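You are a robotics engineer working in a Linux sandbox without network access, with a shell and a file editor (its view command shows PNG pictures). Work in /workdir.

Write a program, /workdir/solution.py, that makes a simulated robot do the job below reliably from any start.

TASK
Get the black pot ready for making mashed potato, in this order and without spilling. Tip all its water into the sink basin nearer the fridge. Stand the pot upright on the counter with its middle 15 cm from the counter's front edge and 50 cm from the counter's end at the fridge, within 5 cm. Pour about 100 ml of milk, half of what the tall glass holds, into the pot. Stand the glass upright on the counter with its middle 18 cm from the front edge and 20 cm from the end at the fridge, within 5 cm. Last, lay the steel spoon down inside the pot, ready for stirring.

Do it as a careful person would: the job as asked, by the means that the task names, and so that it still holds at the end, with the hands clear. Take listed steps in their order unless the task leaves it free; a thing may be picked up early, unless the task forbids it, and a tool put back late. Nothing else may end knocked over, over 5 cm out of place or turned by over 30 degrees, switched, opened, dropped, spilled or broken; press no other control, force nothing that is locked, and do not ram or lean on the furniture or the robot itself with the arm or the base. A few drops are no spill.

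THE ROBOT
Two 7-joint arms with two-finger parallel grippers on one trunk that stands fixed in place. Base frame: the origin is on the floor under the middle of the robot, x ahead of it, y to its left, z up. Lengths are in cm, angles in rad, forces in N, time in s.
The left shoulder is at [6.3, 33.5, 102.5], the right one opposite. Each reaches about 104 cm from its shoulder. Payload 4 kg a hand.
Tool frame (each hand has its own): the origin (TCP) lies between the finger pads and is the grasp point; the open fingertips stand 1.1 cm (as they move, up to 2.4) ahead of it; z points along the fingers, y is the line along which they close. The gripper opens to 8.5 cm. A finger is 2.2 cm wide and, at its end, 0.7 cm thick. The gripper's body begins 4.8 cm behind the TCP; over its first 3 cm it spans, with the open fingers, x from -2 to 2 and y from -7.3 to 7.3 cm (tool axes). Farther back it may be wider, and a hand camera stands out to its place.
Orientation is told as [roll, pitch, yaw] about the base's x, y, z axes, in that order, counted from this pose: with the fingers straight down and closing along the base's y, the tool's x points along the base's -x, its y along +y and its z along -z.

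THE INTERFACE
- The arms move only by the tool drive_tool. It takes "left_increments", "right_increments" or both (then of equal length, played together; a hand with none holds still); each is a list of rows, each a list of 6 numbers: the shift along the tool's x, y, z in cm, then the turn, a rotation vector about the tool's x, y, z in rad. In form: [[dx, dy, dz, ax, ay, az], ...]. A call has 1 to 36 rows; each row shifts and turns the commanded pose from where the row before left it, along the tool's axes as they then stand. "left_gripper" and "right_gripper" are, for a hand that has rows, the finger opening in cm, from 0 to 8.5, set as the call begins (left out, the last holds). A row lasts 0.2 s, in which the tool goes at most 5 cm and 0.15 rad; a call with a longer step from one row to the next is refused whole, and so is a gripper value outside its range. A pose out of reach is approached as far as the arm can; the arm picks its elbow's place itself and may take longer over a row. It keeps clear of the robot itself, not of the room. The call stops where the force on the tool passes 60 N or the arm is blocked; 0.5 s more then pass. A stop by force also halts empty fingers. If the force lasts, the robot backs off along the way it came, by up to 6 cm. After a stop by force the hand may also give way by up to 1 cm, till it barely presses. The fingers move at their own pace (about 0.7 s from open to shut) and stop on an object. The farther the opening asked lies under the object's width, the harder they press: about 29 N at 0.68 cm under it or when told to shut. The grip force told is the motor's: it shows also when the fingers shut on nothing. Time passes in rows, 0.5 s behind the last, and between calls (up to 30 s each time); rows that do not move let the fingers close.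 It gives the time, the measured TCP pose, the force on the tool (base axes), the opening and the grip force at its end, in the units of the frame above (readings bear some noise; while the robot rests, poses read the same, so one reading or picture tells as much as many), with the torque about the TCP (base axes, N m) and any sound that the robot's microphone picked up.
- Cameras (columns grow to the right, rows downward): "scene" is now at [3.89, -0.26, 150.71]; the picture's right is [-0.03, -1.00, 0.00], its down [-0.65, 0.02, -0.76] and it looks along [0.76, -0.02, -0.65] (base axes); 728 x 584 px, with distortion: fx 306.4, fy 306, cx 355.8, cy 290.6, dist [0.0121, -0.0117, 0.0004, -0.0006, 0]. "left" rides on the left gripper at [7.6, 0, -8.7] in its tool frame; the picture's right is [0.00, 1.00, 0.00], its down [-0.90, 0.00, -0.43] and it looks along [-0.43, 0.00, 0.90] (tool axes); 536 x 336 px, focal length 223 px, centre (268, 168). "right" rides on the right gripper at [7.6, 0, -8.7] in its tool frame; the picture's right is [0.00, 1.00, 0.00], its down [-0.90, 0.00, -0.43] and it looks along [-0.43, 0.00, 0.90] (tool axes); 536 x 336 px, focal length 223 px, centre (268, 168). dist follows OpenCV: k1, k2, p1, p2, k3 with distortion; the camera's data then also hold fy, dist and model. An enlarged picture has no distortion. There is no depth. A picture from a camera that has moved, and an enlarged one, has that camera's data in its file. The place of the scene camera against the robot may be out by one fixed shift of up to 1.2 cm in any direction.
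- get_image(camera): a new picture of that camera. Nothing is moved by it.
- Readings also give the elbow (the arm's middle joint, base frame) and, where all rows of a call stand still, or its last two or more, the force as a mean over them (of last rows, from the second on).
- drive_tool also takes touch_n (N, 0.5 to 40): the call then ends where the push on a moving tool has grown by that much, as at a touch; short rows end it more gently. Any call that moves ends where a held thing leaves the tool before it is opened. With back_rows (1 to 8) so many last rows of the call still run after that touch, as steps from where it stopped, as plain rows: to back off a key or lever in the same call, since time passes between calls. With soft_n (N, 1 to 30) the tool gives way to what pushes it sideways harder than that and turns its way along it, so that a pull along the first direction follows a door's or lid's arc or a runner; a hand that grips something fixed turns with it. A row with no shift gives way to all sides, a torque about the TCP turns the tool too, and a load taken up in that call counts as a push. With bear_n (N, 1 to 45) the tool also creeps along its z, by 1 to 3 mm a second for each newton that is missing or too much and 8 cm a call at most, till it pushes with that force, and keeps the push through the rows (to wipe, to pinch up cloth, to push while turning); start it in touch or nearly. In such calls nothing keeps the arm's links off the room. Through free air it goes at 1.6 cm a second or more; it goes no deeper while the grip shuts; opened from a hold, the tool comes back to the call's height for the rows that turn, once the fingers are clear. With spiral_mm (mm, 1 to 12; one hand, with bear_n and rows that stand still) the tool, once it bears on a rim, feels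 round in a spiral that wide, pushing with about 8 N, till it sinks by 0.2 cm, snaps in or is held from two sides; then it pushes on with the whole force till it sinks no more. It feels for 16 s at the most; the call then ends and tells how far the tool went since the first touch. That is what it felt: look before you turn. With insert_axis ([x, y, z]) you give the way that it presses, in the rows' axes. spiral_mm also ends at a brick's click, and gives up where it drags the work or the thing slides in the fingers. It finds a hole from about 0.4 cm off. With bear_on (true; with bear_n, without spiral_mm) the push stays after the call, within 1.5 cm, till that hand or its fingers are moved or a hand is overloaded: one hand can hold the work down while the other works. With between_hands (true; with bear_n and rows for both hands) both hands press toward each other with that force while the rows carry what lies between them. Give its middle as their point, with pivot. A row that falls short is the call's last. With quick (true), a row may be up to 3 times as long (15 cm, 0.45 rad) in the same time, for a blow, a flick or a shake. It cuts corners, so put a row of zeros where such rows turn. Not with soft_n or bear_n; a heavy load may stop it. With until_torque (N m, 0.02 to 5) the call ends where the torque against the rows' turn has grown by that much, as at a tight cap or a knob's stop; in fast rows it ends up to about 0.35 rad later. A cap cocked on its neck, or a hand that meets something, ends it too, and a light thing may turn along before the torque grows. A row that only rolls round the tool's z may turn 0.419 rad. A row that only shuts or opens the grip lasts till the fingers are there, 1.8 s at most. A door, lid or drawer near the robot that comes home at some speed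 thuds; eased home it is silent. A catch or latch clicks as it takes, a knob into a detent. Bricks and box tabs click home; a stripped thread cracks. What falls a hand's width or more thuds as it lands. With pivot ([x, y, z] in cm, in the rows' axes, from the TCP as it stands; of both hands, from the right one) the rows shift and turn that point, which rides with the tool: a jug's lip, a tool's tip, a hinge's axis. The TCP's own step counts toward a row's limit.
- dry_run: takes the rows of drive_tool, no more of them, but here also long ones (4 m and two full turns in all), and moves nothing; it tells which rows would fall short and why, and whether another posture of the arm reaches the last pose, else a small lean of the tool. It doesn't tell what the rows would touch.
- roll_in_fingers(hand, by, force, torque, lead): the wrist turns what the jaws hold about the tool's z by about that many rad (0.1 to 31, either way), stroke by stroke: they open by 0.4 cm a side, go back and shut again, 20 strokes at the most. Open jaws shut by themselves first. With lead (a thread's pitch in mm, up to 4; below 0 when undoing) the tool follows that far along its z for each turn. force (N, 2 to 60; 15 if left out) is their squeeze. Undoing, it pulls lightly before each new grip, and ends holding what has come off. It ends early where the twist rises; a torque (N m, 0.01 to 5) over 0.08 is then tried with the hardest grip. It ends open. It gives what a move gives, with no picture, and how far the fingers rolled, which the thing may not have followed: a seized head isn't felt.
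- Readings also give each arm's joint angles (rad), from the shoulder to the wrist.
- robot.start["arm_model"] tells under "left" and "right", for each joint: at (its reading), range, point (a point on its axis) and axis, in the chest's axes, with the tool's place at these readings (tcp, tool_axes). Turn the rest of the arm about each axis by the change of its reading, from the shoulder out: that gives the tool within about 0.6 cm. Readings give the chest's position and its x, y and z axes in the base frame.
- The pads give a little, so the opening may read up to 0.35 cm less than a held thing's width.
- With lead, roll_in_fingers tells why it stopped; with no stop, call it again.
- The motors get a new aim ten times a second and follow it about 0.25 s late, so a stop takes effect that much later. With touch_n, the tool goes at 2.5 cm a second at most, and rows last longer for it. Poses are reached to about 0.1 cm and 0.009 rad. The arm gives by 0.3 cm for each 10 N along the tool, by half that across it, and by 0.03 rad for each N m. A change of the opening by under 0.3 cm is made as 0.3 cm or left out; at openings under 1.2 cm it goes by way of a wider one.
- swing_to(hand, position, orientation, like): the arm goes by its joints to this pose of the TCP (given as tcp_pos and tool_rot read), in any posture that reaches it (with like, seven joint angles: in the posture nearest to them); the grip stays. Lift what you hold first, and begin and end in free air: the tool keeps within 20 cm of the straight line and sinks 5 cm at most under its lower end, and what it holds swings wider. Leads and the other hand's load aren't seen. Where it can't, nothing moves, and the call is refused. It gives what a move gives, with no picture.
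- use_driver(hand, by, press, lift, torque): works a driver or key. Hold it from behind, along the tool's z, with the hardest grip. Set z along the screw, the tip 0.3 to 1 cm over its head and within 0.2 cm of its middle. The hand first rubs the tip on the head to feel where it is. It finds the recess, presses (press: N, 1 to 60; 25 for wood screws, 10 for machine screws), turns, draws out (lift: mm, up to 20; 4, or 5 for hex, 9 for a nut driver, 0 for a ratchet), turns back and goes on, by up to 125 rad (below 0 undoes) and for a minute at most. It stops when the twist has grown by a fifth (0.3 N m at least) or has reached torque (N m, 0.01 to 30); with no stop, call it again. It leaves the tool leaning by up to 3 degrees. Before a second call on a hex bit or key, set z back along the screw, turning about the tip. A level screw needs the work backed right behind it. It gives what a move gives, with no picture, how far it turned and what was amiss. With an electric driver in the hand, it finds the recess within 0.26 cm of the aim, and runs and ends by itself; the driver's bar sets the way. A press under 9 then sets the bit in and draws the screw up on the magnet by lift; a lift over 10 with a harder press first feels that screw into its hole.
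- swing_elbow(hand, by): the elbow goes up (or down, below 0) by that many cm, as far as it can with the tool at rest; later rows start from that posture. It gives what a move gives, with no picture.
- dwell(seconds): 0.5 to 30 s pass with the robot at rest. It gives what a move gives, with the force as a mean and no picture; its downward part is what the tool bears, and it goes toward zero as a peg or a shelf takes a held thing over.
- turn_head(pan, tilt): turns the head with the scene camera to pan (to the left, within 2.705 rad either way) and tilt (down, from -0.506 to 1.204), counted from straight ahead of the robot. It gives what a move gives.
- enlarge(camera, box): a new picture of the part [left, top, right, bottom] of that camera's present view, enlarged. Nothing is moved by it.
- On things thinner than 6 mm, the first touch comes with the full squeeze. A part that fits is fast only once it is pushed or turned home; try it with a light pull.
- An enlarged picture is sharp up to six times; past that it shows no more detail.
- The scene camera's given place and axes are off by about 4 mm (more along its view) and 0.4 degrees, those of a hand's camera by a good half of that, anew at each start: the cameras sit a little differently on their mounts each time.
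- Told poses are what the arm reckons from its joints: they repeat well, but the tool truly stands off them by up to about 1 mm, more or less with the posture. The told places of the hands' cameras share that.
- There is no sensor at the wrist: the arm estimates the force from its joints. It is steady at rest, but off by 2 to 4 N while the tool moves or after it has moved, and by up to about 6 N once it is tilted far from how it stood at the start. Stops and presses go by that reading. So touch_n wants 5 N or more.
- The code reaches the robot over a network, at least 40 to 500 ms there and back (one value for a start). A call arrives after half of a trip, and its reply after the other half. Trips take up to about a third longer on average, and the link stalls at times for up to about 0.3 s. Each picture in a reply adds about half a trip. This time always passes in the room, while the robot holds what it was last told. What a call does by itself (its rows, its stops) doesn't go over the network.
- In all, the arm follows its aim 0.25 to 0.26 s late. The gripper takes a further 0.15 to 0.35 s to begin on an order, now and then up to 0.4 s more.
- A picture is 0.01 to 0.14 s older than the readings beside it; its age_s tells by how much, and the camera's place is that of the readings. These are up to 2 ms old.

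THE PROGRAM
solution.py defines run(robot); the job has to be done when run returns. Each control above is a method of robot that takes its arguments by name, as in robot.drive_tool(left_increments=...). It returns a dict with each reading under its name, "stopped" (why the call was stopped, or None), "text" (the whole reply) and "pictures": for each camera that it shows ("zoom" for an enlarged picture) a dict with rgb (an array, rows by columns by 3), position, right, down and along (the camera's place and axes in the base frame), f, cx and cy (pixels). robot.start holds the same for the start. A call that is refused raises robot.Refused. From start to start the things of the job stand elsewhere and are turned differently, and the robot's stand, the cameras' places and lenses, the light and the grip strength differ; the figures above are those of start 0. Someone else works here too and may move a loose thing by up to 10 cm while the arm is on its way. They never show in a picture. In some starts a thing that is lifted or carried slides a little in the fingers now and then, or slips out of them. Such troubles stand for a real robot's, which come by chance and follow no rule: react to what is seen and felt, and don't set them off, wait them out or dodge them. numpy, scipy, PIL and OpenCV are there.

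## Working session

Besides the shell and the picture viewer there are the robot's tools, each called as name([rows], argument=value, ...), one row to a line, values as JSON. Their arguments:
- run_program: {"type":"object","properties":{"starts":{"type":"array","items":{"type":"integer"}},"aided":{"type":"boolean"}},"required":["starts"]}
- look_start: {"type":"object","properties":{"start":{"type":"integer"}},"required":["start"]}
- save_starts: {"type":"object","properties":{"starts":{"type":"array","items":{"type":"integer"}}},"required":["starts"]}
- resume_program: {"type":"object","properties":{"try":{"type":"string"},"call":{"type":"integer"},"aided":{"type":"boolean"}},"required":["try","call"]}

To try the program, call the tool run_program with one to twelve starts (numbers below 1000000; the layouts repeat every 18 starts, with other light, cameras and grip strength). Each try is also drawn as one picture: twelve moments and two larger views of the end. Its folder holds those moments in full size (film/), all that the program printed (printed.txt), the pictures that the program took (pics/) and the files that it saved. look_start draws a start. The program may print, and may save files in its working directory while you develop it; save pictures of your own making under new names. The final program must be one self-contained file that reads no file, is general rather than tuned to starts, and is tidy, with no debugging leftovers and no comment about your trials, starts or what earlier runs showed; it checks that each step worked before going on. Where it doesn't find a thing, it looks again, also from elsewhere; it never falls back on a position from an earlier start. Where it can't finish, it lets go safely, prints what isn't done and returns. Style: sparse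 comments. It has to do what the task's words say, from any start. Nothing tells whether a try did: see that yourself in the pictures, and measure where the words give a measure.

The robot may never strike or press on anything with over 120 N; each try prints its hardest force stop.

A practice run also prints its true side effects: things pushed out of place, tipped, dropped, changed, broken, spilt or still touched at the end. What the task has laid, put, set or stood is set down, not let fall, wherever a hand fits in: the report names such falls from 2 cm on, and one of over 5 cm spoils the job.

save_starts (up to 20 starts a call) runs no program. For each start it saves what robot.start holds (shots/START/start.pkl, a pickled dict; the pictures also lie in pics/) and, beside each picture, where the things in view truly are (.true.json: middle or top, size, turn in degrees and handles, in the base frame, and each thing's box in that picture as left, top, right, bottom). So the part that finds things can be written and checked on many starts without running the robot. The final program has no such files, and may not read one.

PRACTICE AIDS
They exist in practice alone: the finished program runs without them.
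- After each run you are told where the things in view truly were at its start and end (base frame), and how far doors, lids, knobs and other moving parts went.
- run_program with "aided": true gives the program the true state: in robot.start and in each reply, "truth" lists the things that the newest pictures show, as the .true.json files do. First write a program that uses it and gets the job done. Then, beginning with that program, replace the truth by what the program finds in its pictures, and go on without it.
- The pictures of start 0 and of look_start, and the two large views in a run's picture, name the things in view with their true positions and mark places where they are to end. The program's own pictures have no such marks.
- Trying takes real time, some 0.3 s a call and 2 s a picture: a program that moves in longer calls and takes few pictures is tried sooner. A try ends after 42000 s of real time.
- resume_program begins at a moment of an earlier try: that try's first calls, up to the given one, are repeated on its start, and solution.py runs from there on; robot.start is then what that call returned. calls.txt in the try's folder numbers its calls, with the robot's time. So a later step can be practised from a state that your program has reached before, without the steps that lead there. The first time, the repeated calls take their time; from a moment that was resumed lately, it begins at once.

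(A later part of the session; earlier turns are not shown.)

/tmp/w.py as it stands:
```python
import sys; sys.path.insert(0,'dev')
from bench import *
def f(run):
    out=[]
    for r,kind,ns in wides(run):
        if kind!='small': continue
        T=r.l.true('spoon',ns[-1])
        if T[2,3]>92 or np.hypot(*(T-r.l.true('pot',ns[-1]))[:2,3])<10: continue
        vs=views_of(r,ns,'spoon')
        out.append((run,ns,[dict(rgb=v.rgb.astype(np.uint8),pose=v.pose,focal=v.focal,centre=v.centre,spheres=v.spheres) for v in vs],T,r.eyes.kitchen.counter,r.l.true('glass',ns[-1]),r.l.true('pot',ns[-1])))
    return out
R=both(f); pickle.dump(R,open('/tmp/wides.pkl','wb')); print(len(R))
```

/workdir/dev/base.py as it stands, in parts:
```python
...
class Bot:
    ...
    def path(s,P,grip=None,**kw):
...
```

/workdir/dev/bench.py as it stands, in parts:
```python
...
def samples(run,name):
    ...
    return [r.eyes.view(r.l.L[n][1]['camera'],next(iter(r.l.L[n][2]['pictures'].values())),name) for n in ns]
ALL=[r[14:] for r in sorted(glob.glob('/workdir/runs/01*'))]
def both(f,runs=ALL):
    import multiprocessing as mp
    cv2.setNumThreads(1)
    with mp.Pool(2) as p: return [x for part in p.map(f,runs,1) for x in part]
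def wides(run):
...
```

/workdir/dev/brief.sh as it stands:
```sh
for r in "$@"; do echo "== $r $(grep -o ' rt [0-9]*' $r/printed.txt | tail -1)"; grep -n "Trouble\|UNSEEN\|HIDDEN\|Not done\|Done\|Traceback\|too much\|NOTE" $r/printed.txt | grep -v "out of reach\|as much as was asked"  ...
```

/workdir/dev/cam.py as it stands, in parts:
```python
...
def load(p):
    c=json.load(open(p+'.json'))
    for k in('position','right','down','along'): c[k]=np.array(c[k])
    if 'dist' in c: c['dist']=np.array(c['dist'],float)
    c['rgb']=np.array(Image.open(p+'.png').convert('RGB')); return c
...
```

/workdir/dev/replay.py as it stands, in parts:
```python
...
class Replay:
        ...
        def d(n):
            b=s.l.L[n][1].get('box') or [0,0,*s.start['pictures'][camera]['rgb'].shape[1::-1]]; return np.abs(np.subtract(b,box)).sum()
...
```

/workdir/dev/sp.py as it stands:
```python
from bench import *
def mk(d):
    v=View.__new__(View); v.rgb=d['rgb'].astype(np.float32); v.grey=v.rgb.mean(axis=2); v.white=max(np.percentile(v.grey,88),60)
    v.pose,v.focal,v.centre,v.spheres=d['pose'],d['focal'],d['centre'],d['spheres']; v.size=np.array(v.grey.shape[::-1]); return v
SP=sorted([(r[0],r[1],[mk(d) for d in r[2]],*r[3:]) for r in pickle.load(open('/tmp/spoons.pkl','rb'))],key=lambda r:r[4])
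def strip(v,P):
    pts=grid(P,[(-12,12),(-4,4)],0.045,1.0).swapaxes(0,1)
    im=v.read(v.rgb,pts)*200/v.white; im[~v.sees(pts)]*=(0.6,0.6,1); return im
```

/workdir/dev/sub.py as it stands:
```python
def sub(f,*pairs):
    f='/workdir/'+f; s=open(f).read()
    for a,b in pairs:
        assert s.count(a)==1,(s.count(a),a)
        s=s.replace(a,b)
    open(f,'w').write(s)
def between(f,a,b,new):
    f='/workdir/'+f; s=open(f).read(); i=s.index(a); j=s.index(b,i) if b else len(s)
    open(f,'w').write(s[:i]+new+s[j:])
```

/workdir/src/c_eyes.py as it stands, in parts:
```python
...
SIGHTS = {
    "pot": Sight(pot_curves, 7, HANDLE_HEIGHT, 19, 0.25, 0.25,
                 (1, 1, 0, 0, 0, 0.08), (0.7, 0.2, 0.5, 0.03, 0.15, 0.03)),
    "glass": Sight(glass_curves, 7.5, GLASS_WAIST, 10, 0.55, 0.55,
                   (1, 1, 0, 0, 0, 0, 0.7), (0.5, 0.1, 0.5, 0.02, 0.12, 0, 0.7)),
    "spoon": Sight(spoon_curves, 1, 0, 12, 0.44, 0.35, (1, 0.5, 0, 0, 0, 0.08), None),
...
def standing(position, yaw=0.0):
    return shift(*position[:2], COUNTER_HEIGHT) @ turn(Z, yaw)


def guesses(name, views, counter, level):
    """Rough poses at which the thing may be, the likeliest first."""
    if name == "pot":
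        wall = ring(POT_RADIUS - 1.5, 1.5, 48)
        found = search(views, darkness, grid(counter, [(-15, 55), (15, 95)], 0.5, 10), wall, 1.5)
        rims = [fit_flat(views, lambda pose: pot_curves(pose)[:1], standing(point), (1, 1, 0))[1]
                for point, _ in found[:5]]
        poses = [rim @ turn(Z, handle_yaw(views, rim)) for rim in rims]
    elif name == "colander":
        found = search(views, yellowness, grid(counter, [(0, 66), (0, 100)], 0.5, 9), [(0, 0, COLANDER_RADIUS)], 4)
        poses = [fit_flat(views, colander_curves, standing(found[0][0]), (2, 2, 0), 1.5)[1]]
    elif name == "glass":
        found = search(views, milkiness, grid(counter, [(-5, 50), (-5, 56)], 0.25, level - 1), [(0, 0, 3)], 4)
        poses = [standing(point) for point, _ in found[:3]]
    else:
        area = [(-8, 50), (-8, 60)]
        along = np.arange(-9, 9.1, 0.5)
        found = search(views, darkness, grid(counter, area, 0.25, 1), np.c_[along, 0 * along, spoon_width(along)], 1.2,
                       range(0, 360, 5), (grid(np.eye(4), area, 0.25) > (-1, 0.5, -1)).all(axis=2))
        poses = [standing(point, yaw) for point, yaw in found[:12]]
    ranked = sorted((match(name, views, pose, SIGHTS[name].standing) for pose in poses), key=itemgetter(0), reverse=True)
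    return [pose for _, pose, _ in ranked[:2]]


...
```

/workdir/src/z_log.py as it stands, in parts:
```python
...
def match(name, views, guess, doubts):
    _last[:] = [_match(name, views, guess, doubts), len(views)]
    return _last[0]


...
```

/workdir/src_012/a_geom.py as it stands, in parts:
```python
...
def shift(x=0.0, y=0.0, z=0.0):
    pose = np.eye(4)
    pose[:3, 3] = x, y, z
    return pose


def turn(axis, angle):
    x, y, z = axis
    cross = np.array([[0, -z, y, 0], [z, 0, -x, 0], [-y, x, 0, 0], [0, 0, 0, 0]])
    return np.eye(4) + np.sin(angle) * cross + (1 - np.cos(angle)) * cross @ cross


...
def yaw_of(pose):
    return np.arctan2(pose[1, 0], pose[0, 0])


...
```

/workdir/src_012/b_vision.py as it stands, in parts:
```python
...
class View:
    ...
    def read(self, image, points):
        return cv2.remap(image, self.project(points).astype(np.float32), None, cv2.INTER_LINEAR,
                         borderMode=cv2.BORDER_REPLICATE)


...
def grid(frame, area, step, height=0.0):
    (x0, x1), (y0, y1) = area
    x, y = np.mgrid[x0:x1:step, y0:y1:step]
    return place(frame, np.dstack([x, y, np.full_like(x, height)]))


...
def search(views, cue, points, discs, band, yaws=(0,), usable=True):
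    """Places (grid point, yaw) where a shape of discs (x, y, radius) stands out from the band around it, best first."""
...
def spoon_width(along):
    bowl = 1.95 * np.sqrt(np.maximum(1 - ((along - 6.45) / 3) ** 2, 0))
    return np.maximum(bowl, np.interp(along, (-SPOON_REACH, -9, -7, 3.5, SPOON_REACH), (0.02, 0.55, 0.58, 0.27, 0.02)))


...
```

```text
truly, at the end (base frame, cm): black pot middle [50.2, -3.1, 96.8], turned -174.0 degrees; far sink bowl middle [69.2, 41.8, 83.0], turned -180.0 degrees; sink counter middle [70.1, 54.9, 94.6], turned -180.0 degrees; tall glass middle [55.2, -32.7, 99.0], turned -20.0 degrees; counter beside the fridge top [57.0, -31.0, 91.5], turned -180.0 degrees; spoon middle [50.3, -3.0, 92.8], turned 171.0 degrees; pink dishcloth middle [41.7, 54.7, 92.8], its own corners [[45.3, 59.5, 92.2], [44.7, 59.7, 92.6], [43.3, 61.3, 92.6], [45.3, 59.6, 93.7]], 28% lying open
truly, parts that move: dishwasher program dial turns from 0 (shut) to 240 (open) degrees: 0 at the start, 0 to 0 on the way, 0 at the end; dishwasher power button slides from 0 (shut) to 2 (open) mm: -0 at the start, -0 to -0 on the way, -0 at the end; dishwasher start button slides from 0 (shut) to 2 (open) mm: -0 at the start, -0 to -0 on the way, -0 at the end; tap spout turns from -60 (shut) to 60 (open) degrees: 14 at the start, 14 to 14 on the way, 14 at the end; tap lever turns from 0 (shut) to 70 (open) degrees: 0 at the start, 0 to 0 on the way, 0 at the end; soap pump slides from 0 (shut) to 13 (open) mm: -0 at the start, -0 to -0 on the way, -0 at the end
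 219, 505, 426]
SEEN pot  3 a 0.67 [50.1  -3.09 96.8 ] yaw 6.3 tilt 0.0 moved 0.14 
184 enlarge left [334, 17, 446, 87]
185 enlarge right [220, 100, 357, 186]
186 enlarge scene [464, 250, 593, 354]
SEEN glass  3 a 0.85 [ 55.05 -32.68  99.  ] yaw -15.8 tilt 0.0 moved 0.02 level 8.08 204 ml
Done.
                                                                                                                                                                                                                                                                                                                                                                                                                                                                                                                                                                                                                                                                                                                                                                                                                                                                                                                                                                                                                                                                                                                                                                                                                                                                                                                                                                                                                                                                                                                                                                                                                                                                                                                                                                                                                                                                                                                                                                                                                                                                                                                                                                                        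                                                                                                end

start 99: the program ran to its end; ended at 222 s after 168 calls; force stops 0; side effects: none; picture: runs/013_start99/film.png
truly, at the start (base frame, cm): black pot middle [50.6, 4.5, 96.8], turned -163.0 degrees; far sink bowl middle [69.2, 41.8, 83.0], turned -180.0 degrees; sink counter middle [70.1, 54.9, 94.6], turned -180.0 degrees; tall glass middle [68.2, -28.7, 99.0], turned 33.0 degrees; counter beside the fridge top [57.0, -31.0, 91.5], turned -180.0 degrees; spoon middle [56.7, -47.0, 92.4], turned 177.0 degrees; dishwasher program dial middle [39.5, -15.0, 79.5], turned to 0.0 degrees (shut 0.0, open 240.0)
truly, at the end (base frame, cm): black pot middle [50.6, -3.0, 96.8], turned 180.0 degrees; far sink bowl middle [69.2, 41.8, 83.0], turned -180.0 degrees; sink counter middle [70.1, 54.9, 94.6], turned -180.0 degrees; tall glass middle [55.5, -32.6, 99.0], turned 17.0 degrees; counter beside the fridge top [57.0, -31.0, 91.5], turned -180.0 degrees; spoon middle [50.4, -2.6, 92.8], turned 164.0 degrees; pink dishcloth middle [41.7, 54.7, 92.8], its own corners [[45.3, 59.5, 92.2], [44.7, 59.7, 92.6], [43.3, 61.3, 92.6], [45.3, 59.6, 93.7]], 28% lying open
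truly, parts that move: dishwasher program dial turns from 0 (shut) to 240 (open) degrees: 0 at the start, 0 to 0 on the way, 0 at the end; dishwasher power button slides from 0 (shut) to 2 (open) mm: -0 at the start, -0 to -0 on the way, -0 at the end; dishwasher start button slides from 0 (shut) to 2 (open) mm: -0 at the start, -0 to -0 on the way, -0 at the end; tap spout turns from -60 (shut) to 60 (open) degrees: 14 at the start, 14 to 14 on the way, 14 at the end; tap lever turns from 0 (shut) to 70 (open) degrees: 0 at the start, 0 to 0 on the way, 0 at the end; soap pump slides from 0 (shut) to 13 (open) mm: -0 at the start, -0 to -0 on the way, -0 at the end
 221, 503, 431]
SEEN pot  3 a 0.65 [50.5  -2.58 96.8 ] yaw -0.3 tilt 0.0 moved 0.37 
166 enlarge left [333, 15, 444, 85]
167 enlarge right [218, 96, 354, 181]
168 enlarge scene [460, 251, 592, 357]
SEEN glass  3 a 0.83 [ 55.69 -32.29  99.  ] yaw -15.9 tilt 0.0 moved 0.03 level 8.08 204 ml
Done.
                                                                                                                                                                                                                                                                                                                                                                                                                                                                                                                                                                                                                                                                                                                                                                                                                                                                                                                                                                                                                                                                                                                                                                                                                                                                                                                                                                                                                                                                                    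                                                                                                                                                                                                                                                                                                                                                                                                                                                                                                                                                                                                                                                                                                                                                                                                    end

start 101: the program ran to its end; ended at 277 s after 184 calls; force stops 0; side effects: none; picture: runs/013_start101/film.png
truly, at the start (base frame, cm): black pot middle [50.6, 4.5, 96.8], turned -163.0 degrees; far sink bowl middle [69.3, 41.8, 83.0], turned 180.0 degrees; sink counter middle [70.1, 54.9, 94.6], turned 180.0 degrees; tall glass middle [41.9, -23.3, 99.0], turned -111.0 degrees; counter beside the fridge top [57.0, -31.0, 91.5], turned 180.0 degrees; spoon middle [57.2, -47.2, 92.4], turned -36.0 degrees; dishwasher program dial middle [39.5, -15.0, 79.5], turned to 0.0 degrees (shut 0.0, open 240.0)
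truly, at the end (base frame, cm): black pot middle [50.4, -2.2, 96.8], turned -169.0 degrees; far sink bowl middle [69.3, 41.8, 83.0], turned 180.0 degrees; sink counter middle [70.1, 54.9, 94.6], turned 180.0 degrees; tall glass middle [54.9, -33.0, 99.0], turned -95.0 degrees; counter beside the fridge top [57.0, -31.0, 91.5], turned 180.0 degrees; spoon middle [50.0, -2.0, 92.8], turned -49.0 degrees; pink dishcloth middle [41.7, 54.7, 92.8], its own corners [[45.3, 59.4, 92.2], [44.8, 59.7, 92.6], [43.4, 61.2, 92.6], [45.3, 59.6, 93.7]], 28% lying open
truly, parts that move: dishwasher program dial turns from 0 (shut) to 240 (open) degrees: 0 at the start, 0 to 0 on the way, 0 at the end; dishwasher power button slides from 0 (shut) to 2 (open) mm: -0 at the start, -0 to -0 on the way, -0 at the end; dishwasher start button slides from 0 (shut) to 2 (open) mm: -0 at the start, -0 to -0 on the way, -0 at the end; tap spout turns from -60 (shut) to 60 (open) degrees: 14 at the start, 14 to 14 on the way, 14 at the end; tap lever turns from 0 (shut) to 70 (open) degrees: 0 at the start, 0 to 0 on the way, 0 at the end
 214, 501, 425]
SEEN pot  3 a 0.68 [50.32 -2.34 96.8 ] yaw 10.8 tilt 0.0 moved 0.23 
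182 enlarge left [336, 17, 448, 87]
183 enlarge right [221, 99, 358, 185]
184 enlarge scene [466, 248, 599, 354]
SEEN glass  3 a 0.84 [ 54.98 -33.11  99.  ] yaw -19.9 tilt 0.0 moved 0.02 level 8.09 205 ml
Done.
                                                                                                                                                                                                                                                                                                                                                                                                                                                                                                                                                                                                                                                                                                                                                                                                                                                                                                                                                                                                                                                                                                                                                                                                                                                                                                                                                                                                                                                                                                                                                                                                                                                                                                                                                                                                                                                                                                                                                                                                                                                                                                                                                                                                                                                                             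           end

start 102: the program ran to its end; ended at 295 s after 163 calls; force stops 0; side effects: none; picture: runs/013_start102/film.png
truly, at the start (base frame, cm): black pot middle [50.6, 4.5, 96.8], turned -163.0 degrees; far sink bowl middle [69.3, 41.8, 83.0], turned 180.0 degrees; sink counter middle [70.1, 54.9, 94.6], turned 180.0 degrees; tall glass middle [62.3, -27.0, 99.0], turned 91.0 degrees; counter beside the fridge top [57.0, -31.0, 91.5], turned 180.0 degrees; spoon middle [45.6, -42.7, 92.4], turned 93.0 degrees; dishwasher program dial middle [39.5, -15.0, 79.5], turned to 0.0 degrees (shut 0.0, open 240.0); dishwasher power button middle [40.4, -9.0, 78.9], slid to -0.0 (shut 0.0, open 0.2)
truly, at the end (base frame, cm): black pot middle [50.2, -3.0, 96.8], turned 156.0 degrees; far sink bowl middle [69.3, 41.8, 83.0], turned 180.0 degrees; sink counter middle [70.1, 54.9, 94.6], turned 180.0 degrees; tall glass middle [54.5, -32.7, 99.0], turned 66.0 degrees; counter beside the fridge top [57.0, -31.0, 91.5], turned 180.0 degrees; spoon middle [49.8, -3.1, 92.8], turned 96.0 degrees; pink dishcloth middle [41.7, 54.7, 92.8], its own corners [[45.3, 59.4, 92.2], [44.8, 59.7, 92.6], [43.4, 61.2, 92.6], [45.3, 59.6, 93.7]], 28% lying open
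truly, parts that move: dishwasher program dial turns from 0 (shut) to 240 (open) degrees: 0 at the start, 0 to 0 on the way, 0 at the end; dishwasher power button slides from 0 (shut) to 2 (open) mm: -0 at the start, -0 to -0 on the way, -0 at the end; dishwasher start button slides from 0 (shut) to 2 (open) mm: -0 at the start, -0 to -0 on the way, -0 at the end; tap spout turns from -60 (shut) to 60 (open) degrees: 14 at the start, 14 to 14 on the way, 14 at the end; tap lever turns from 0 (shut) to 70 (open) degrees: 0 at the start, 0 to 0 on the way, 0 at the end; soap pump slides from 0 (shut) to 13 (open) mm: -0 at the start, -0 to -0 on the way, -0 at the end
30, 484, 411]
SEEN pot  3 a 0.65 [49.81 -2.92 96.8 ] yaw -24.1 tilt 0.0 moved 0.14 
161 enlarge left [336, 19, 449, 89]
162 enlarge right [217, 103, 353, 189]
163 enlarge scene [449, 257, 563, 348]
SEEN glass  3 a 0.85 [ 54.36 -32.53  99.  ] yaw -16.1 tilt 0.0 moved 0.06 level 8.04 202 ml
Done.
                                                                                                                                                                                                                                                                                                                                                                                                                                                                                                                                                                                                                                                                                                                                                                                                                                                                                                                                                                                                                                                                                                                                                                                                                                                                                                                                                                                                                                                                                    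                                                                                                                                                                                                                                                                                                                                                                                                                                                                                                                                                                                                                                                                                                                                                                                                    end

start 107: the program ran to its end; ended at 333 s after 187 calls; force stops 0; side effects: none; picture: runs/013_start107/film.png
truly, at the start (base frame, cm): black pot middle [50.6, 4.5, 96.8], turned -163.0 degrees; far sink bowl middle [69.3, 41.8, 83.0], turned 180.0 degrees; sink counter middle [70.1, 54.9, 94.6], turned 180.0 degrees; tall glass middle [41.7, -30.6, 99.0], turned -56.0 degrees; counter beside the fridge top [57.0, -31.0, 91.5], turned 180.0 degrees; spoon middle [46.1, -49.2, 92.4], turned 158.0 degrees; dishwasher program dial middle [39.5, -15.0, 79.5], turned to 0.0 degrees (shut 0.0, open 240.0)
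truly, at the end (base frame, cm): black pot middle [50.5, -3.1, 96.8], turned -180.0 degrees; far sink bowl middle [69.3, 41.8, 83.0], turned 180.0 degrees; sink counter middle [70.1, 54.9, 94.6], turned 180.0 degrees; tall glass middle [55.4, -32.7, 99.0], turned -26.0 degrees; counter beside the fridge top [57.0, -31.0, 91.5], turned 180.0 degrees; spoon middle [50.3, -3.0, 92.8], turned 165.0 degrees; pink dishcloth middle [41.7, 54.7, 92.8], its own corners [[45.3, 59.4, 92.2], [44.8, 59.7, 92.6], [43.4, 61.2, 92.6], [45.3, 59.6, 93.7]], 28% lying open
truly, parts that move: dishwasher program dial turns from 0 (shut) to 240 (open) degrees: 0 at the start, 0 to 0 on the way, 0 at the end; dishwasher power button slides from 0 (shut) to 2 (open) mm: -0 at the start, -0 to -0 on the way, -0 at the end; dishwasher start button slides from 0 (shut) to 2 (open) mm: -0 at the start, -0 to -0 on the way, -0 at the end; tap spout turns from -60 (shut) to 60 (open) degrees: 14 at the start, 14 to 14 on the way, 14 at the end; tap lever turns from 0 (shut) to 70 (open) degrees: 0 at the start, 0 to 0 on the way, 0 at the end; soap pump slides from 0 (shut) to 13 (open) mm: -0 at the start, -0 to -0 on the way, -0 at the end
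, 234, 479, 405]
SEEN pot  3 a 0.63 [50.5  -2.83 96.8 ] yaw 0.6 tilt 0.0 moved 0.12 
185 enlarge left [331, 16, 443, 86]
186 enlarge right [218, 96, 353, 181]
187 enlarge scene [444, 258, 551, 344]
SEEN glass  3 a 0.85 [ 55.79 -32.28  99.  ] yaw -15.9 tilt 0.0 moved 0.05 level 8.04 202 ml
Done.
                                                                                                                                                                                                                                                                                                                                                                                                                                                                                                                                                                                                                                                                                                                                                                                                                                                                                                                                                                                                                                                                                                                                                                                                                                                                                                                                                                                                                                                                                                                                                                                                                                                                                                                                                                                                                                                                                                                                                                                                                                                                                                                                                                                        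                                                                                                end

start 96: the program ran to its end; ended at 303 s after 194 calls; force stops 0; side effects: none; picture: runs/013_start96/film.png
truly, at the start (base frame, cm): black pot middle [55.6, 4.5, 96.8], turned -163.0 degrees; far sink bowl middle [74.3, 41.8, 83.0], turned 180.0 degrees; sink counter middle [75.1, 54.9, 94.6], turned 180.0 degrees; tall glass middle [67.7, -37.1, 99.0], turned 73.0 degrees; counter beside the fridge top [62.0, -31.0, 91.5], turned 180.0 degrees; spoon middle [47.4, -39.2, 92.4], turned 71.0 degrees; dishwasher program dial middle [44.5, -15.0, 79.5], turned to 0.0 degrees (shut 0.0, open 240.0)
truly, at the end (base frame, cm): black pot middle [55.6, -3.1, 96.8], turned 180.0 degrees; far sink bowl middle [74.3, 41.8, 83.0], turned 180.0 degrees; sink counter middle [75.1, 54.9, 94.6], turned 180.0 degrees; tall glass middle [60.3, -32.7, 99.0], turned 109.0 degrees; counter beside the fridge top [62.0, -31.0, 91.5], turned 180.0 degrees; spoon middle [55.7, -3.9, 92.8], turned 78.0 degrees; pink dishcloth middle [46.7, 54.7, 92.8], its own corners [[50.3, 59.4, 92.2], [49.8, 59.7, 92.6], [48.4, 61.2, 92.6], [50.3, 59.6, 93.7]], 28% lying open
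truly, parts that move: dishwasher program dial turns from 0 (shut) to 240 (open) degrees: 0 at the start, 0 to 0 on the way, 0 at the end; dishwasher power button slides from 0 (shut) to 2 (open) mm: -0 at the start, -0 to -0 on the way, -0 at the end; dishwasher start button slides from 0 (shut) to 2 (open) mm: -0 at the start, -0 to -0 on the way, -0 at the end; tap spout turns from -60 (shut) to 60 (open) degrees: 14 at the start, 14 to 14 on the way, 14 at the end; tap lever turns from 0 (shut) to 70 (open) degrees: 0 at the start, 0 to 0 on the way, 0 at the end; soap pump slides from 0 (shut) to 13 (open) mm: -0 at the start, -0 to -0 on the way, -0 at the end
, 213, 480, 392]
SEEN pot  3 a 0.65 [55.67 -3.02 96.8 ] yaw -0.1 tilt 0.0 moved 0.27 
192 enlarge left [320, 8, 429, 76]
193 enlarge right [227, 82, 358, 165]
194 enlarge scene [447, 240, 559, 330]
SEEN glass  3 a 0.84 [ 60.62 -32.57  99.  ] yaw -23.9 tilt 0.0 moved 0.03 level 8.04 202 ml
Done.
                                                                                                                                                                                                                                                                                                                                                                                                                                                                                                                                                                                                                                                                                                                                                                                                                                                                                                                                                                                                                                                                                                                                                                                                                                                                                                                                                                                                                                                                                    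                                                                                                                                                                                                                                                                                                                                                                                                                                                                                                                                                                                                                                                                                                                                                                                                    end

start 118: the program ran to its end; ended at 302 s after 161 calls; force stops 0; side effects: none; picture: runs/013_start118/film.png
truly, at the start (base frame, cm): black pot middle [55.6, 4.5, 96.8], turned -163.0 degrees; far sink bowl middle [74.3, 41.8, 83.0], turned 180.0 degrees; sink counter middle [75.1, 54.9, 94.6], turned 180.0 degrees; tall glass middle [51.0, -30.1, 99.0], turned 45.0 degrees; counter beside the fridge top [62.0, -31.0, 91.5], turned 180.0 degrees; spoon middle [57.9, -47.8, 92.4], turned 13.0 degrees; dishwasher program dial middle [44.5, -15.0, 79.5], turned to 0.0 degrees (shut 0.0, open 240.0)
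truly, at the end (base frame, cm): black pot middle [55.6, -3.3, 96.8], turned -174.0 degrees; far sink bowl middle [74.3, 41.8, 83.0], turned 180.0 degrees; sink counter middle [75.1, 54.9, 94.6], turned 180.0 degrees; tall glass middle [60.1, -32.9, 99.0], turned 60.0 degrees; counter beside the fridge top [62.0, -31.0, 91.5], turned 180.0 degrees; spoon middle [54.5, -3.8, 92.8], turned 36.0 degrees; pink dishcloth middle [46.7, 54.7, 92.8], its own corners [[50.3, 59.4, 92.2], [49.8, 59.7, 92.6], [48.4, 61.2, 92.6], [50.3, 59.6, 93.7]], 28% lying open
truly, parts that move: dishwasher program dial turns from 0 (shut) to 240 (open) degrees: 0 at the start, 0 to 0 on the way, 0 at the end; dishwasher power button slides from 0 (shut) to 2 (open) mm: -0 at the start, -0 to -0 on the way, -0 at the end; dishwasher start button slides from 0 (shut) to 2 (open) mm: -0 at the start, -0 to -0 on the way, -0 at the end; tap spout turns from -60 (shut) to 60 (open) degrees: 14 at the start, 14 to 14 on the way, 14 at the end; tap lever turns from 0 (shut) to 70 (open) degrees: 0 at the start, 0 to 0 on the way, 0 at the end; soap pump slides from 0 (shut) to 13 (open) mm: -0 at the start, -0 to -0 on the way, -0 at the end
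5, 207, 490, 395]
SEEN pot  3 a 0.57 [55.2  -3.25 96.8 ] yaw 5.8 tilt 0.0 moved 0.46 
159 enlarge left [322, 8, 431, 76]
160 enlarge right [228, 85, 359, 167]
161 enlarge scene [455, 235, 573, 330]
SEEN glass  3 a 0.84 [ 60.13 -32.79  99.  ] yaw -11.9 tilt 0.0 moved 0.02 level 8.04 202 ml
Done.
                                                                                                                                                                                                                                                                                                                                                                                                                                                                                                                                                                                                                                                                                                                                                                                                                                                                                                                                                                                                                                                                                                                                                                                                                                                                                                                                                                                                                                                                                                                                                                                                                                                                                                                                                                                                                                                                                                                                                                                                                                                                                                                                                                                        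                                                                                                end
```

```bash
cd /workdir && bash dev/brief.sh runs/013_* | cut -c1-140 | grep -v "UNSEEN glass  1\|HIDDEN\|NOTE"; echo; n=$(grep -n "ROOM for the hand at the spoon" runs/013_start106/printed.txt | head -1 | cut -d: -f1); sed -n "$n,+62p" runs/013_start106/printed.txt | grep -v "enlarge\|get_image" | cut -c1-130
```

```text
== runs/013_start100  rt 1959
267:UNSEEN spoon  3 a 0.19 [ 58.87 -46.43  92.4 ] yaw 12.3 tilt 0.0 moved 1.46 
268:Trouble while trying to lay the spoon in the pot: the spoon is not where it was seen before
282:UNSEEN spoon  3 a 0.22 [ 58.97 -46.18  92.4 ] yaw 12.6 tilt 0.0 moved 1.68 
353:Done.
== runs/013_start101  rt 2178
261:UNSEEN spoon  3 a 0.13 [ 56.93 -47.39  92.4 ] yaw -32.2 tilt 0.0 moved 0.91 
262:Trouble while trying to lay the spoon in the pot: the spoon is not where it was seen before
276:UNSEEN spoon  3 a 0.16 [ 56.5  -47.06  92.4 ] yaw -33.7 tilt 0.0 moved 1.17 
345:Done.
== runs/013_start102  rt 2164
314:Done.
== runs/013_start1022  rt 2041
108:UNSEEN pot held 2 a 0.25 [ 49.46  25.4  100.7 ] yaw -12.6 tilt 1.3 moved 0.46 
109:Trouble while trying to stand the pot at its place: the pot was not seen in the fingers
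373:Done.
== runs/013_start1024  rt 1836
312:Done.
== runs/013_start104  rt 3671
241:UNSEEN glass  3 a 0.52 [ 53.2  -32.94  99.  ] yaw -23.7 tilt 0.0 moved 0.31 level 8.29 214 ml
254:UNSEEN glass  3 a 0.48 [ 53.1  -32.64  99.  ] yaw 0.0 tilt 0.0 moved 0.11 level 8.03 201 ml
261:UNSEEN glass  3 a 0.13 [ 79.01 -36.3   99.  ] yaw 0.0 tilt 0.0 moved 0.20 level 6.80 148 ml
270:UNSEEN glass  3 a 0.54 [ 52.87 -32.96  99.  ] yaw -23.7 tilt 0.0 moved 0.64 level 8.75 237 ml
399:Done.
== runs/013_start106  rt 2914
33:UNSEEN spoon  3 a 0.38 [ 53.25 -50.05  92.4 ] yaw -170.7 tilt 0.0 moved 0.80 
37:UNSEEN spoon  3 a 0.15 [ 65.98 -21.97  92.4 ] yaw -106.7 tilt 0.0 moved 0.52 
46:UNSEEN spoon  3 a 0.33 [ 53.48 -49.83  92.4 ] yaw -174.6 tilt 0.0 moved 0.24 
50:UNSEEN spoon  3 a 0.20 [ 36.38 -30.91  92.4 ] yaw -94.8 tilt 0.0 moved 0.53 
59:UNSEEN spoon  3 a 0.38 [ 43.11 -50.6   92.4 ] yaw 174.3 tilt 0.0 moved 1.09 
63:UNSEEN spoon  3 a 0.30 [ 65.49 -49.88  92.4 ] yaw 174.7 tilt 0.0 moved 1.44 
66:Trouble while trying to look over the counter: the spoon was not found
91:UNSEEN spoon  3 a 0.36 [ 53.16 -50.05  92.4 ] yaw -170.7 tilt 0.0 moved 0.38 
95:UNSEEN spoon  3 a 0.28 [ 62.23 -34.65  92.4 ] yaw 76.7 tilt 0.0 moved 0.40 
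104:UNSEEN spoon  3 a 0.34 [ 53.32 -50.07  92.4 ] yaw -173.2 tilt 0.0 moved 0.43 
108:UNSEEN spoon  3 a 0.25 [ 36.32 -30.91  92.4 ] yaw -96.2 tilt 0.0 moved 0.71 
117:UNSEEN spoon  3 a 0.39 [ 43.13 -50.6   92.4 ] yaw 174.1 tilt 0.0 moved 1.29 
121:UNSEEN spoon  3 a 0.29 [ 65.54 -49.76  92.4 ] yaw 175.0 tilt 0.0 moved 1.33 
124:Trouble while trying to look over the counter: the spoon was not found
149:UNSEEN spoon  3 a 0.38 [ 53.49 -50.    92.4 ] yaw -171.4 tilt 0.0 moved 1.05 
153:UNSEEN spoon  3 a 0.19 [ 66.08 -22.19  92.4 ] yaw -108.2 tilt 0.0 moved 0.68 
== runs/013_start107  rt 2226
270:UNSEEN spoon  3 a 0.30 [ 46.5 -49.2  92.4] yaw 160.8 tilt 0.0 moved 0.55 
271:Trouble while trying to lay the spoon in the pot: the spoon is not where it was seen before
285:UNSEEN spoon  3 a 0.31 [ 46.09 -49.37  92.4 ] yaw 161.1 tilt 0.0 moved 0.95 
354:Done.
== runs/013_start118  rt 2090
311:Done.
== runs/013_start95  rt 2008
262:UNSEEN spoon  3 a 0.20 [ 48.74 -49.43  92.4 ] yaw -176.9 tilt 0.0 moved 1.90 
263:Trouble while trying to lay the spoon in the pot: the spoon is not where it was seen before
277:UNSEEN spoon  3 a 0.19 [ 49.96 -49.32  92.4 ] yaw -178.1 tilt 0.0 moved 0.54 
348:Done.
== runs/013_start96  rt 2122
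377:Done.
== runs/013_start99  rt 1868
319:Done.

ROOM for the hand at the spoon 3.3
333 drive_tool t 470.6 rt 2282 15 
      r [48.98, -49.47, 111.66] F [0.3, 1.6, -1.0] w 2.56 0.0 q [-0.11, 0.39, -0.01, 1.23, 0.41, 1.62, 0.17]
SEEN spoon  3 a 0.71 [ 53.   -50.32  92.4 ] yaw 6.5 tilt 0.0 moved 0.21 
337 drive_tool t 475.3 rt 2288 7 
      r [54.15, -49.71, 102.55] F [0.5, 0.6, -0.6] w 2.56 0.1 q [-0.1, 0.55, -0.01, 1.27, 0.41, 1.44, 0.09]
338 drive_tool t 476.8 rt 2290 3 
      r [54.21, -49.75, 98.67] F [0.7, 0.8, 0.1] w 2.56 0.0 q [-0.1, 0.57, -0.0, 1.35, 0.42, 1.34, 0.05]
SEEN spoon  3 a 0.81 [ 53.1  -50.34  92.4 ] yaw 6.2 tilt 0.0 moved 0.13 
342 drive_tool t 480.7 rt 2296 4 
      r [54.25, -49.83, 95.65] F [2.5, 0.9, -0.4] w 2.56 0.0 q [-0.1, 0.6, 0.0, 1.4, 0.42, 1.26, 0.02]
343 drive_tool t 484.2 rt 2299 14 STOP stopped in row 13 (right hand): the force on the tool changed by as much as was asked; the 
      r [54.23, -49.82, 94.51] F [2.1, 0.7, 0.4] w 2.56 0.0 q [-0.11, 0.62, -0.02, 1.42, 0.44, 1.24, -0.0]
   NOTE stopped in row 13 (right hand): the force on the tool changed by as much as was asked; the commanded pose now lies on the 
344 drive_tool t 485.3 rt 2301 1 
      r [54.24, -49.82, 94.71] F [2.3, 0.7, -1.3] w 2.56 0.0 q [-0.11, 0.61, -0.02, 1.41, 0.44, 1.25, -0.0]
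345 drive_tool t 487.9 rt 2305 5 
      r [54.24, -49.83, 94.7] F [1.3, 1.2, -2.5] w 0.65 37.8 q [-0.11, 0.62, -0.02, 1.4, 0.44, 1.26, 0.0]
   TRUE spoon [53.0, -50.7, 92.4] 11.0 8
346 drive_tool t 490.9 rt 2310 18 STOP stopped in row 11 (right hand): the held thing left the tool; the commanded pose is now the
      r [52.8, -49.7, 105.24] F [1.3, 0.0, -0.7] w 0.0 31.7 q [-0.12, 0.5, -0.03, 1.25, 0.41, 1.5, 0.11]
   NOTE stopped in row 11 (right hand): the held thing left the tool; the commanded pose is now the measured one
   TRUE spoon [50.3, -50.3, 92.4] 10.0 14
Trouble while trying to lay the spoon in the pot: stopped in row 11 (right hand): the held thing left the tool; the commanded pose
347 drive_tool t 493.5 rt 2313 5 
      r [52.82, -49.7, 105.24] F [1.4, 0.0, -1.0] w 2.59 0.1 q [-0.11, 0.5, -0.03, 1.25, 0.41, 1.5, 0.11]
348 drive_tool t 497.3 rt 2317 14 
      r [47.76, -49.64, 122.28] F [0.2, -0.5, -0.3] w 2.59 0.0 q [-0.11, 0.39, -0.0, 0.88, 0.43, 1.94, 0.33]
349 drive_tool t 501.5 rt 2321 16 
      r [29.94, -37.11, 132.74] F [1.7, 2.2, -3.1] w 8.48 0.0 q [-0.39, -0.51, 0.35, 1.61, -0.58, 1.55, 0.95]
SEEN pot  3 a 0.72 [50.62 -2.78 96.8 ] yaw -12.2 tilt 0.0 moved 0.19 
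UNSEEN spoon  3 a 0.30 [ 53.07 -50.27  92.4 ] yaw 6.8 tilt 0.0 moved 0.17 
UNSEEN spoon  3 a 0.31 [ 50.13 -49.86  92.4 ] yaw -165.4 tilt 0.0 moved 0.07 
UNSEEN spoon  3 a 0.22 [ 36.23 -19.04  92.4 ] yaw 97.7 tilt 0.0 moved 0.16 
UNSEEN spoon  3 a 0.32 [ 53.03 -50.28  92.4 ] yaw 6.8 tilt 0.0 moved 0.18 
```

```bash
cd /workdir && n=$(grep -n "ROOM for the glass at its place" runs/013_start104/printed.txt | head -1 | cut -d: -f1); sed -n "$n,+50p" runs/013_start104/printed.txt | grep -v "enlarge\|get_image\|NOTE" | cut -c1-120
```

```text
ROOM for the glass at its place 2.8
112 drive_tool t 166.2 rt 1801 25 
      l [52.81, -32.68, 107.67] F [-0.7, -1.6, -3.5] w 5.81 27.3 q [1.16, 0.79, -0.1, 1.31, -1.39, -0.82, 1.1]
   TRUE tall glass [53.9, -33.1, 112.0] 25.0 4
113 drive_tool t 168.9 rt 1810 10 
      l [52.78, -32.68, 97.67] F [0.2, 0.4, -3.7] w 5.81 27.3 q [1.18, 0.94, -0.06, 1.38, -1.21, -0.85, 0.82]
   TRUE tall glass [53.9, -33.1, 102.0] 25.0 4
SEEN glass held 3 a 0.77 [ 54.   -33.16 102.  ] yaw -23.8 tilt 3.3 moved 0.56 level 8.06 203 ml
117 drive_tool t 171.7 rt 1820 3 
      l [52.53, -32.62, 95.83] F [-0.9, -0.7, -4.7] w 5.81 27.3 q [1.2, 0.99, -0.04, 1.4, -1.11, -0.91, 0.7]
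   TRUE tall glass [53.4, -33.0, 100.2] 25.0 1
118 drive_tool t 174.9 rt 1828 22 STOP stopped in row 12 (left hand): the force on the tool changed by as much as was as
      l [52.55, -32.65, 94.71] F [0.0, -1.1, -1.5] w 5.81 27.4 q [1.21, 1.0, -0.04, 1.4, -1.1, -0.92, 0.68]
   TRUE tall glass [53.4, -33.0, 99.1] 25.0 1
119 drive_tool t 177.1 rt 1905 5 
      l [52.54, -32.53, 94.72] F [-0.6, -1.7, 0.9] w 8.51 0.0 q [1.2, 1.0, -0.04, 1.4, -1.1, -0.92, 0.67]
   TRUE tall glass [53.3, -32.8, 99.1] 25.0 1
120 drive_tool t 181.0 rt 2068 16 
      l [46.12, -29.77, 108.7] F [-1.1, -1.7, -0.5] w 8.51 0.0 q [1.28, 0.7, -0.08, 1.52, -1.31, -0.95, 0.92]
   TRUE tall glass [53.3, -32.8, 99.1] 27.0 1
121 drive_tool t 184.2 rt 2140 12 
      l [45.66, 13.39, 126.1] F [-0.8, -0.3, 1.3] w 8.51 0.0 q [1.09, -0.18, -0.03, 2.16, -1.55, -1.07, 1.2]
   TRUE tall glass [53.0, -32.9, 99.1] 28.0 1
122 swing_to t 192.1 rt 2304 0 
      l [33.9, 31.7, 125.71] F [-1.0, -0.9, 0.5] w 8.51 0.1 q [-0.04, -0.47, 0.52, 1.89, -0.7, 1.36, 1.29]
   TRUE tall glass [53.1, -32.8, 99.1] 31.0 1
   TRUE tall glass [53.1, -32.8, 99.0] 31.0 1
   TRUE tall glass [53.1, -33.0, 99.1] 32.0 1
UNSEEN glass  3 a 0.52 [ 53.2  -32.94  99.  ] yaw -23.7 tilt 0.0 moved 0.31 level 8.29 214 ml
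   TRUE tall glass [52.9, -32.8, 99.0] 32.0 1
   TRUE tall glass [53.2, -32.9, 99.1] 32.0 1
   TRUE tall glass [53.1, -33.0, 99.1] 32.0 1
   TRUE tall glass [53.0, -32.8, 99.0] 34.0 1
   TRUE tall glass [53.1, -32.8, 99.0] 34.0 1
   TRUE tall glass [53.1, -32.9, 99.1] 34.0 1
UNSEEN glass  3 a 0.48 [ 53.1  -32.64  99.  ] yaw 0.0 tilt 0.0 moved 0.11 level 8.03 201 ml
   TRUE tall glass [53.0, -33.0, 99.1] 34.0 1
```

```bash
cd /workdir && sed -i "s#ALL=\[r\[14:\] for r in sorted(glob.glob('/workdir/runs/01\*'))\]#ALL=[r[14:] for r in sorted(glob.glob('/workdir/runs/01[013]*'))]#" dev/bench.py && python - <<'E'
s=open('/tmp/w.py').read()
s=s.replace("    return out\n","    return [o for i,o in enumerate(out) if not (i and o[1][0]-out[i-1][1][0]==6)][:16] if '106' not in run else out[1:5]+out[-7:]\n")
open('/tmp/w.py','w').write(s)
E
OMP_NUM_THREADS=1 python /tmp/w.py && cat > /tmp/w2.py <<'E'
import sys; sys.path.insert(0,'dev')
from sp import *
import multiprocessing as mp
W=pickle.load(open('/tmp/wides.pkl','rb'))
def f(k):
    run,ns,vs,T,C,gl,pot=W[k]; vs=[mk(d) for d in vs]
    area = [(-8, 50), (-8, 60)]
    along = np.arange(-9, 9.1, 0.5)
    found = search(vs, darkness, grid(C, area, 0.25, 1), np.c_[along, 0 * along, spoon_width(along)], 1.2,
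                   range(0, 360, 5), (grid(np.eye(4), area, 0.25) > (-1, 0.5, -1)).all(axis=2))
    poses=[standing(p,y+f) for p,y in found[:12] for f in (0,np.pi)]
    ms=[match('spoon',vs,p,SIGHTS['spoon'].standing) for p in poses]
    ok=[np.hypot(*err(P,T)[:2])<1.5 and abs(err(P,T)[2])<10 for a,P,_ in ms]
    good=max([a for (a,_,_),o in zip(ms,ok) if o],default=0); bad=max([a for (a,_,_),o in zip(ms,ok) if not o],default=0)
    near=min(poses,key=lambda p:np.hypot(*err(p,T)[:2]))
    return run,ns[0],k,ok.index(True)/2 if any(ok) else -1,round(good,2),round(bad,2),err(near,T).round(1),'<<<'*int(good<bad+.05)
cv2.setNumThreads(1)
with mp.Pool(2) as p: R=p.map(f,[k for k in range(len(W)) if W[k][0]>'011'])
for r in R: print(*r)
E
time OMP_NUM_THREADS=1 python /tmp/w2.py
```

```text
58
011_start28 13 18 0.0 0.62 0.29 [-0.4  0.3 -3. ] 
011_start28 244 19 3.0 0.34 0.28 [-0.9  0.1  2. ] 
011_start28 300 20 0.0 0.22 0.3 [-1.   0.5  1. ] <<<
011_start28 313 21 2.0 0.29 0.24 [-0.8  0.5  1. ] 
011_start28 325 22 0.0 0.46 0.29 [-1.   0.5  1. ] 
011_start28 372 23 0.0 0.31 0.3 [-0.5  0.3  1. ] <<<
011_start29 13 24 0.0 0.6 0.28 [-0.   0.6  1. ] 
011_start60 13 25 0.0 0.68 0.29 [-0.   0.6 -1. ] 
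011_start60 63 26 1.0 0.73 0.33 [-0.3  0.6 -1. ] 
011_start68 13 27 3.0 0.56 0.34 [ 0.2 -0.9 -6. ] 
013_start100 14 28 0.0 0.62 0.32 [-0.2  0.1 -3. ] 
013_start100 151 29 0.0 0.58 0.32 [ 0.1  0.2 -3. ] 
013_start101 13 30 0.0 0.7 0.36 [-0.2  0.1  1. ] 
013_start101 151 31 4.0 0.5 0.34 [ 0.3 -0.3  2. ] 
013_start102 13 32 0.0 0.61 0.29 [-0.4  1.1 -3. ] 
013_start1022 13 33 3.0 0.44 0.27 [-0.1 -0.3 -6. ] 
013_start1024 13 34 0.0 0.65 0.29 [-0.2  0.6 -2. ] 
013_start104 13 35 3.0 0.43 0.28 [ 0.1  0.1 -6. ] 
013_start104 126 36 4.0 0.38 0.22 [-0.2  0.1 -1. ] 
013_start104 139 37 0.0 0.52 0.28 [-0.2  0.4 -1. ] 
013_start106 20 38 0.5 0.69 0.29 [   0.     0.7 -177. ] 
013_start106 30 39 3.5 0.66 0.26 [   0.     0.7 -177. ] 
013_start106 40 40 -1 0 0.28 [  0.3   4.9 -32. ] <<<
013_start106 61 41 0.5 0.69 0.29 [   0.     0.7 -177. ] 
013_start106 635 42 3.5 0.58 0.28 [  -0.     0.5 -175. ] 
013_start106 648 43 3.5 0.55 0.29 [   0.2    0.7 -175. ] 
013_start106 661 44 5.5 0.49 0.37 [   0.2    0.2 -180. ] 
013_start106 677 45 3.5 0.55 0.29 [   0.2    0.7 -175. ] 
013_start106 689 46 3.5 0.53 0.28 [   0.2    0.7 -175. ] 
013_start106 702 47 3.5 0.56 0.28 [  -0.     0.5 -175. ] 
013_start106 715 48 5.5 0.5 0.38 [  -0.     0.7 -175. ] 
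013_start107 14 49 1.0 0.66 0.34 [0.6 0.5 2. ] 
013_start107 152 50 0.0 0.52 0.41 [0.3 0.6 2. ] 
013_start118 13 51 2.0 0.65 0.29 [-0.4  0.2 -3. ] 
013_start95 14 52 1.0 0.73 0.31 [ 0.2  0.6 -1. ] 
013_start95 151 53 1.0 0.61 0.31 [-0.   0.3  3. ] 
013_start96 13 54 0.0 0.61 0.32 [ 0.   0.4 -1. ] 
013_start96 63 55 0.0 0.74 0.34 [-0.2  0.4 -1. ] 
013_start99 14 56 0.0 0.71 0.33 [0.3 0.5 3. ] 
013_start99 64 57 0.0 0.76 0.4 [0.3 0.8 3. ] 
real	1m12.594s
user	2m16.316s
sys	0m3.067s
```

```bash
cd /workdir && python - <<'E'
import sys; sys.path.insert(0,'dev')
from sub import *
sub('src/c_eyes.py',('poses = [standing(point, yaw) for point, yaw in found[:12]]','poses = [standing(point, yaw + flip) for point, yaw in found[:12] for flip in (0, np.pi)]'),
('ranked[:2]','ranked[:3]'))
import re,glob,numpy as np,collections
D=collections.defaultdict(list)
for f in sorted(glob.glob('runs/01[23]_*/printed.txt')):
    k=0
    for l in open(f):
        m=re.match(r'(UN)?SEEN (\w+) (held)? (\d) a ([\d.]+) .* tilt ([\d.]+)',l)
        if m: D[m[2],m[3] or '',m[4],float(m[6])>45].append(float(m[5]))
for k,v in sorted(D.items()): print(k,len(v),sorted(v)[:8],np.median(v))
E
cat > /tmp/fg.py <<'E'
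import sys; sys.path.insert(0,'dev')
from bench import *
def f(run):
    rng=np.random.default_rng(1); out=[]
    for name in ('glass','pot'):
      for i,(r,ns,vs,T,held) in enumerate(samples(run,name)):
        if held or i%2: continue
        g=T@turn(Z,rng.uniform(0,7))@shift(rng.uniform(3,8)); g=standing(g[:3,3],yaw_of(T))
        a,P,_=match(name,vs,g,SIGHTS[name].standing)
        if np.hypot(*err(P,T)[:2])>1.2: out.append((name,len(vs),a))
    return out
R=both(f,[r for r in ALL if r>'011' and '106' not in r])
for k in sorted({r[:2] for r in R}): v=[r[2] for r in R if r[:2]==k]; print(k,len(v),np.sort(v)[-6:],np.median(v))
E
OMP_NUM_THREADS=1 python /tmp/fg.py; grep -B8 "UNSEEN pot held" runs/013_start1022/printed.txt | cut -c1-140
```

```text
('colander', '', '3', False) 24 [0.7, 0.7, 0.71, 0.71, 0.71, 0.71, 0.71, 0.71] 0.72
('glass', '', '1', False) 28 [0.46, 0.47, 0.48, 0.48, 0.49, 0.49, 0.49, 0.5] 0.78
('glass', '', '2', False) 13 [0.78, 0.79, 0.81, 0.81, 0.81, 0.82, 0.82, 0.83] 0.82
('glass', '', '3', False) 198 [0.13, 0.48, 0.52, 0.54, 0.56, 0.57, 0.69, 0.71] 0.82
('glass', 'held', '3', False) 76 [0.67, 0.69, 0.7, 0.7, 0.71, 0.73, 0.73, 0.75] 0.82
('pot', '', '2', False) 26 [0.65, 0.66, 0.68, 0.68, 0.69, 0.69, 0.69, 0.7] 0.72
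('pot', '', '3', False) 253 [0.44, 0.44, 0.47, 0.48, 0.48, 0.48, 0.48, 0.49] 0.65
('pot', 'held', '2', False) 48 [0.25, 0.29, 0.35, 0.36, 0.36, 0.37, 0.38, 0.39] 0.46
('pot', 'held', '2', True) 24 [0.43, 0.52, 0.52, 0.54, 0.54, 0.55, 0.57, 0.58] 0.6
('spoon', '', '2', False) 7 [0.27, 0.3, 0.32, 0.33, 0.6, 0.61, 0.64] 0.33
('spoon', '', '3', False) 265 [0.13, 0.15, 0.15, 0.16, 0.16, 0.17, 0.19, 0.19] 0.53
('glass', 1) 15 [0.21 0.22 0.23 0.24 0.25 0.33] 0.21125116219617632
('glass', 2) 9 [0.11 0.11 0.13 0.13 0.14 0.17] 0.11356413453559672
('glass', 3) 42 [0.18 0.19 0.24 0.24 0.28 0.31] 0.15664770869846834
('pot', 2) 1 [0.09] 0.08658464944295013
('pot', 3) 62 [0.12 0.12 0.13 0.14 0.2  0.24] 0.06955939088747051
      r [46.34, 10.17, 104.25] F [1.0, -2.4, -4.0] w 1.47 37.6 q [0.65, 0.49, -0.13, 1.28, -0.11, 1.09, -0.95]
   TRUE black pot [49.1, 25.2, 100.6] 166.0 1
59 swing_elbow t 65.1 rt 1480 0 
      r [46.34, 10.16, 104.27] F [0.8, -2.5, -4.0] w 1.47 38.2 q [0.65, 0.49, -0.13, 1.28, -0.11, 1.09, -0.95]
   NOTE right hand out of reach, approached as far as the arm can: row 1
   TRUE black pot [49.1, 25.2, 100.7] 166.0 1
60 get_image left
61 get_image right
UNSEEN pot held 2 a 0.25 [ 49.46  25.4  100.7 ] yaw -12.6 tilt 1.3 moved 0.46 
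```

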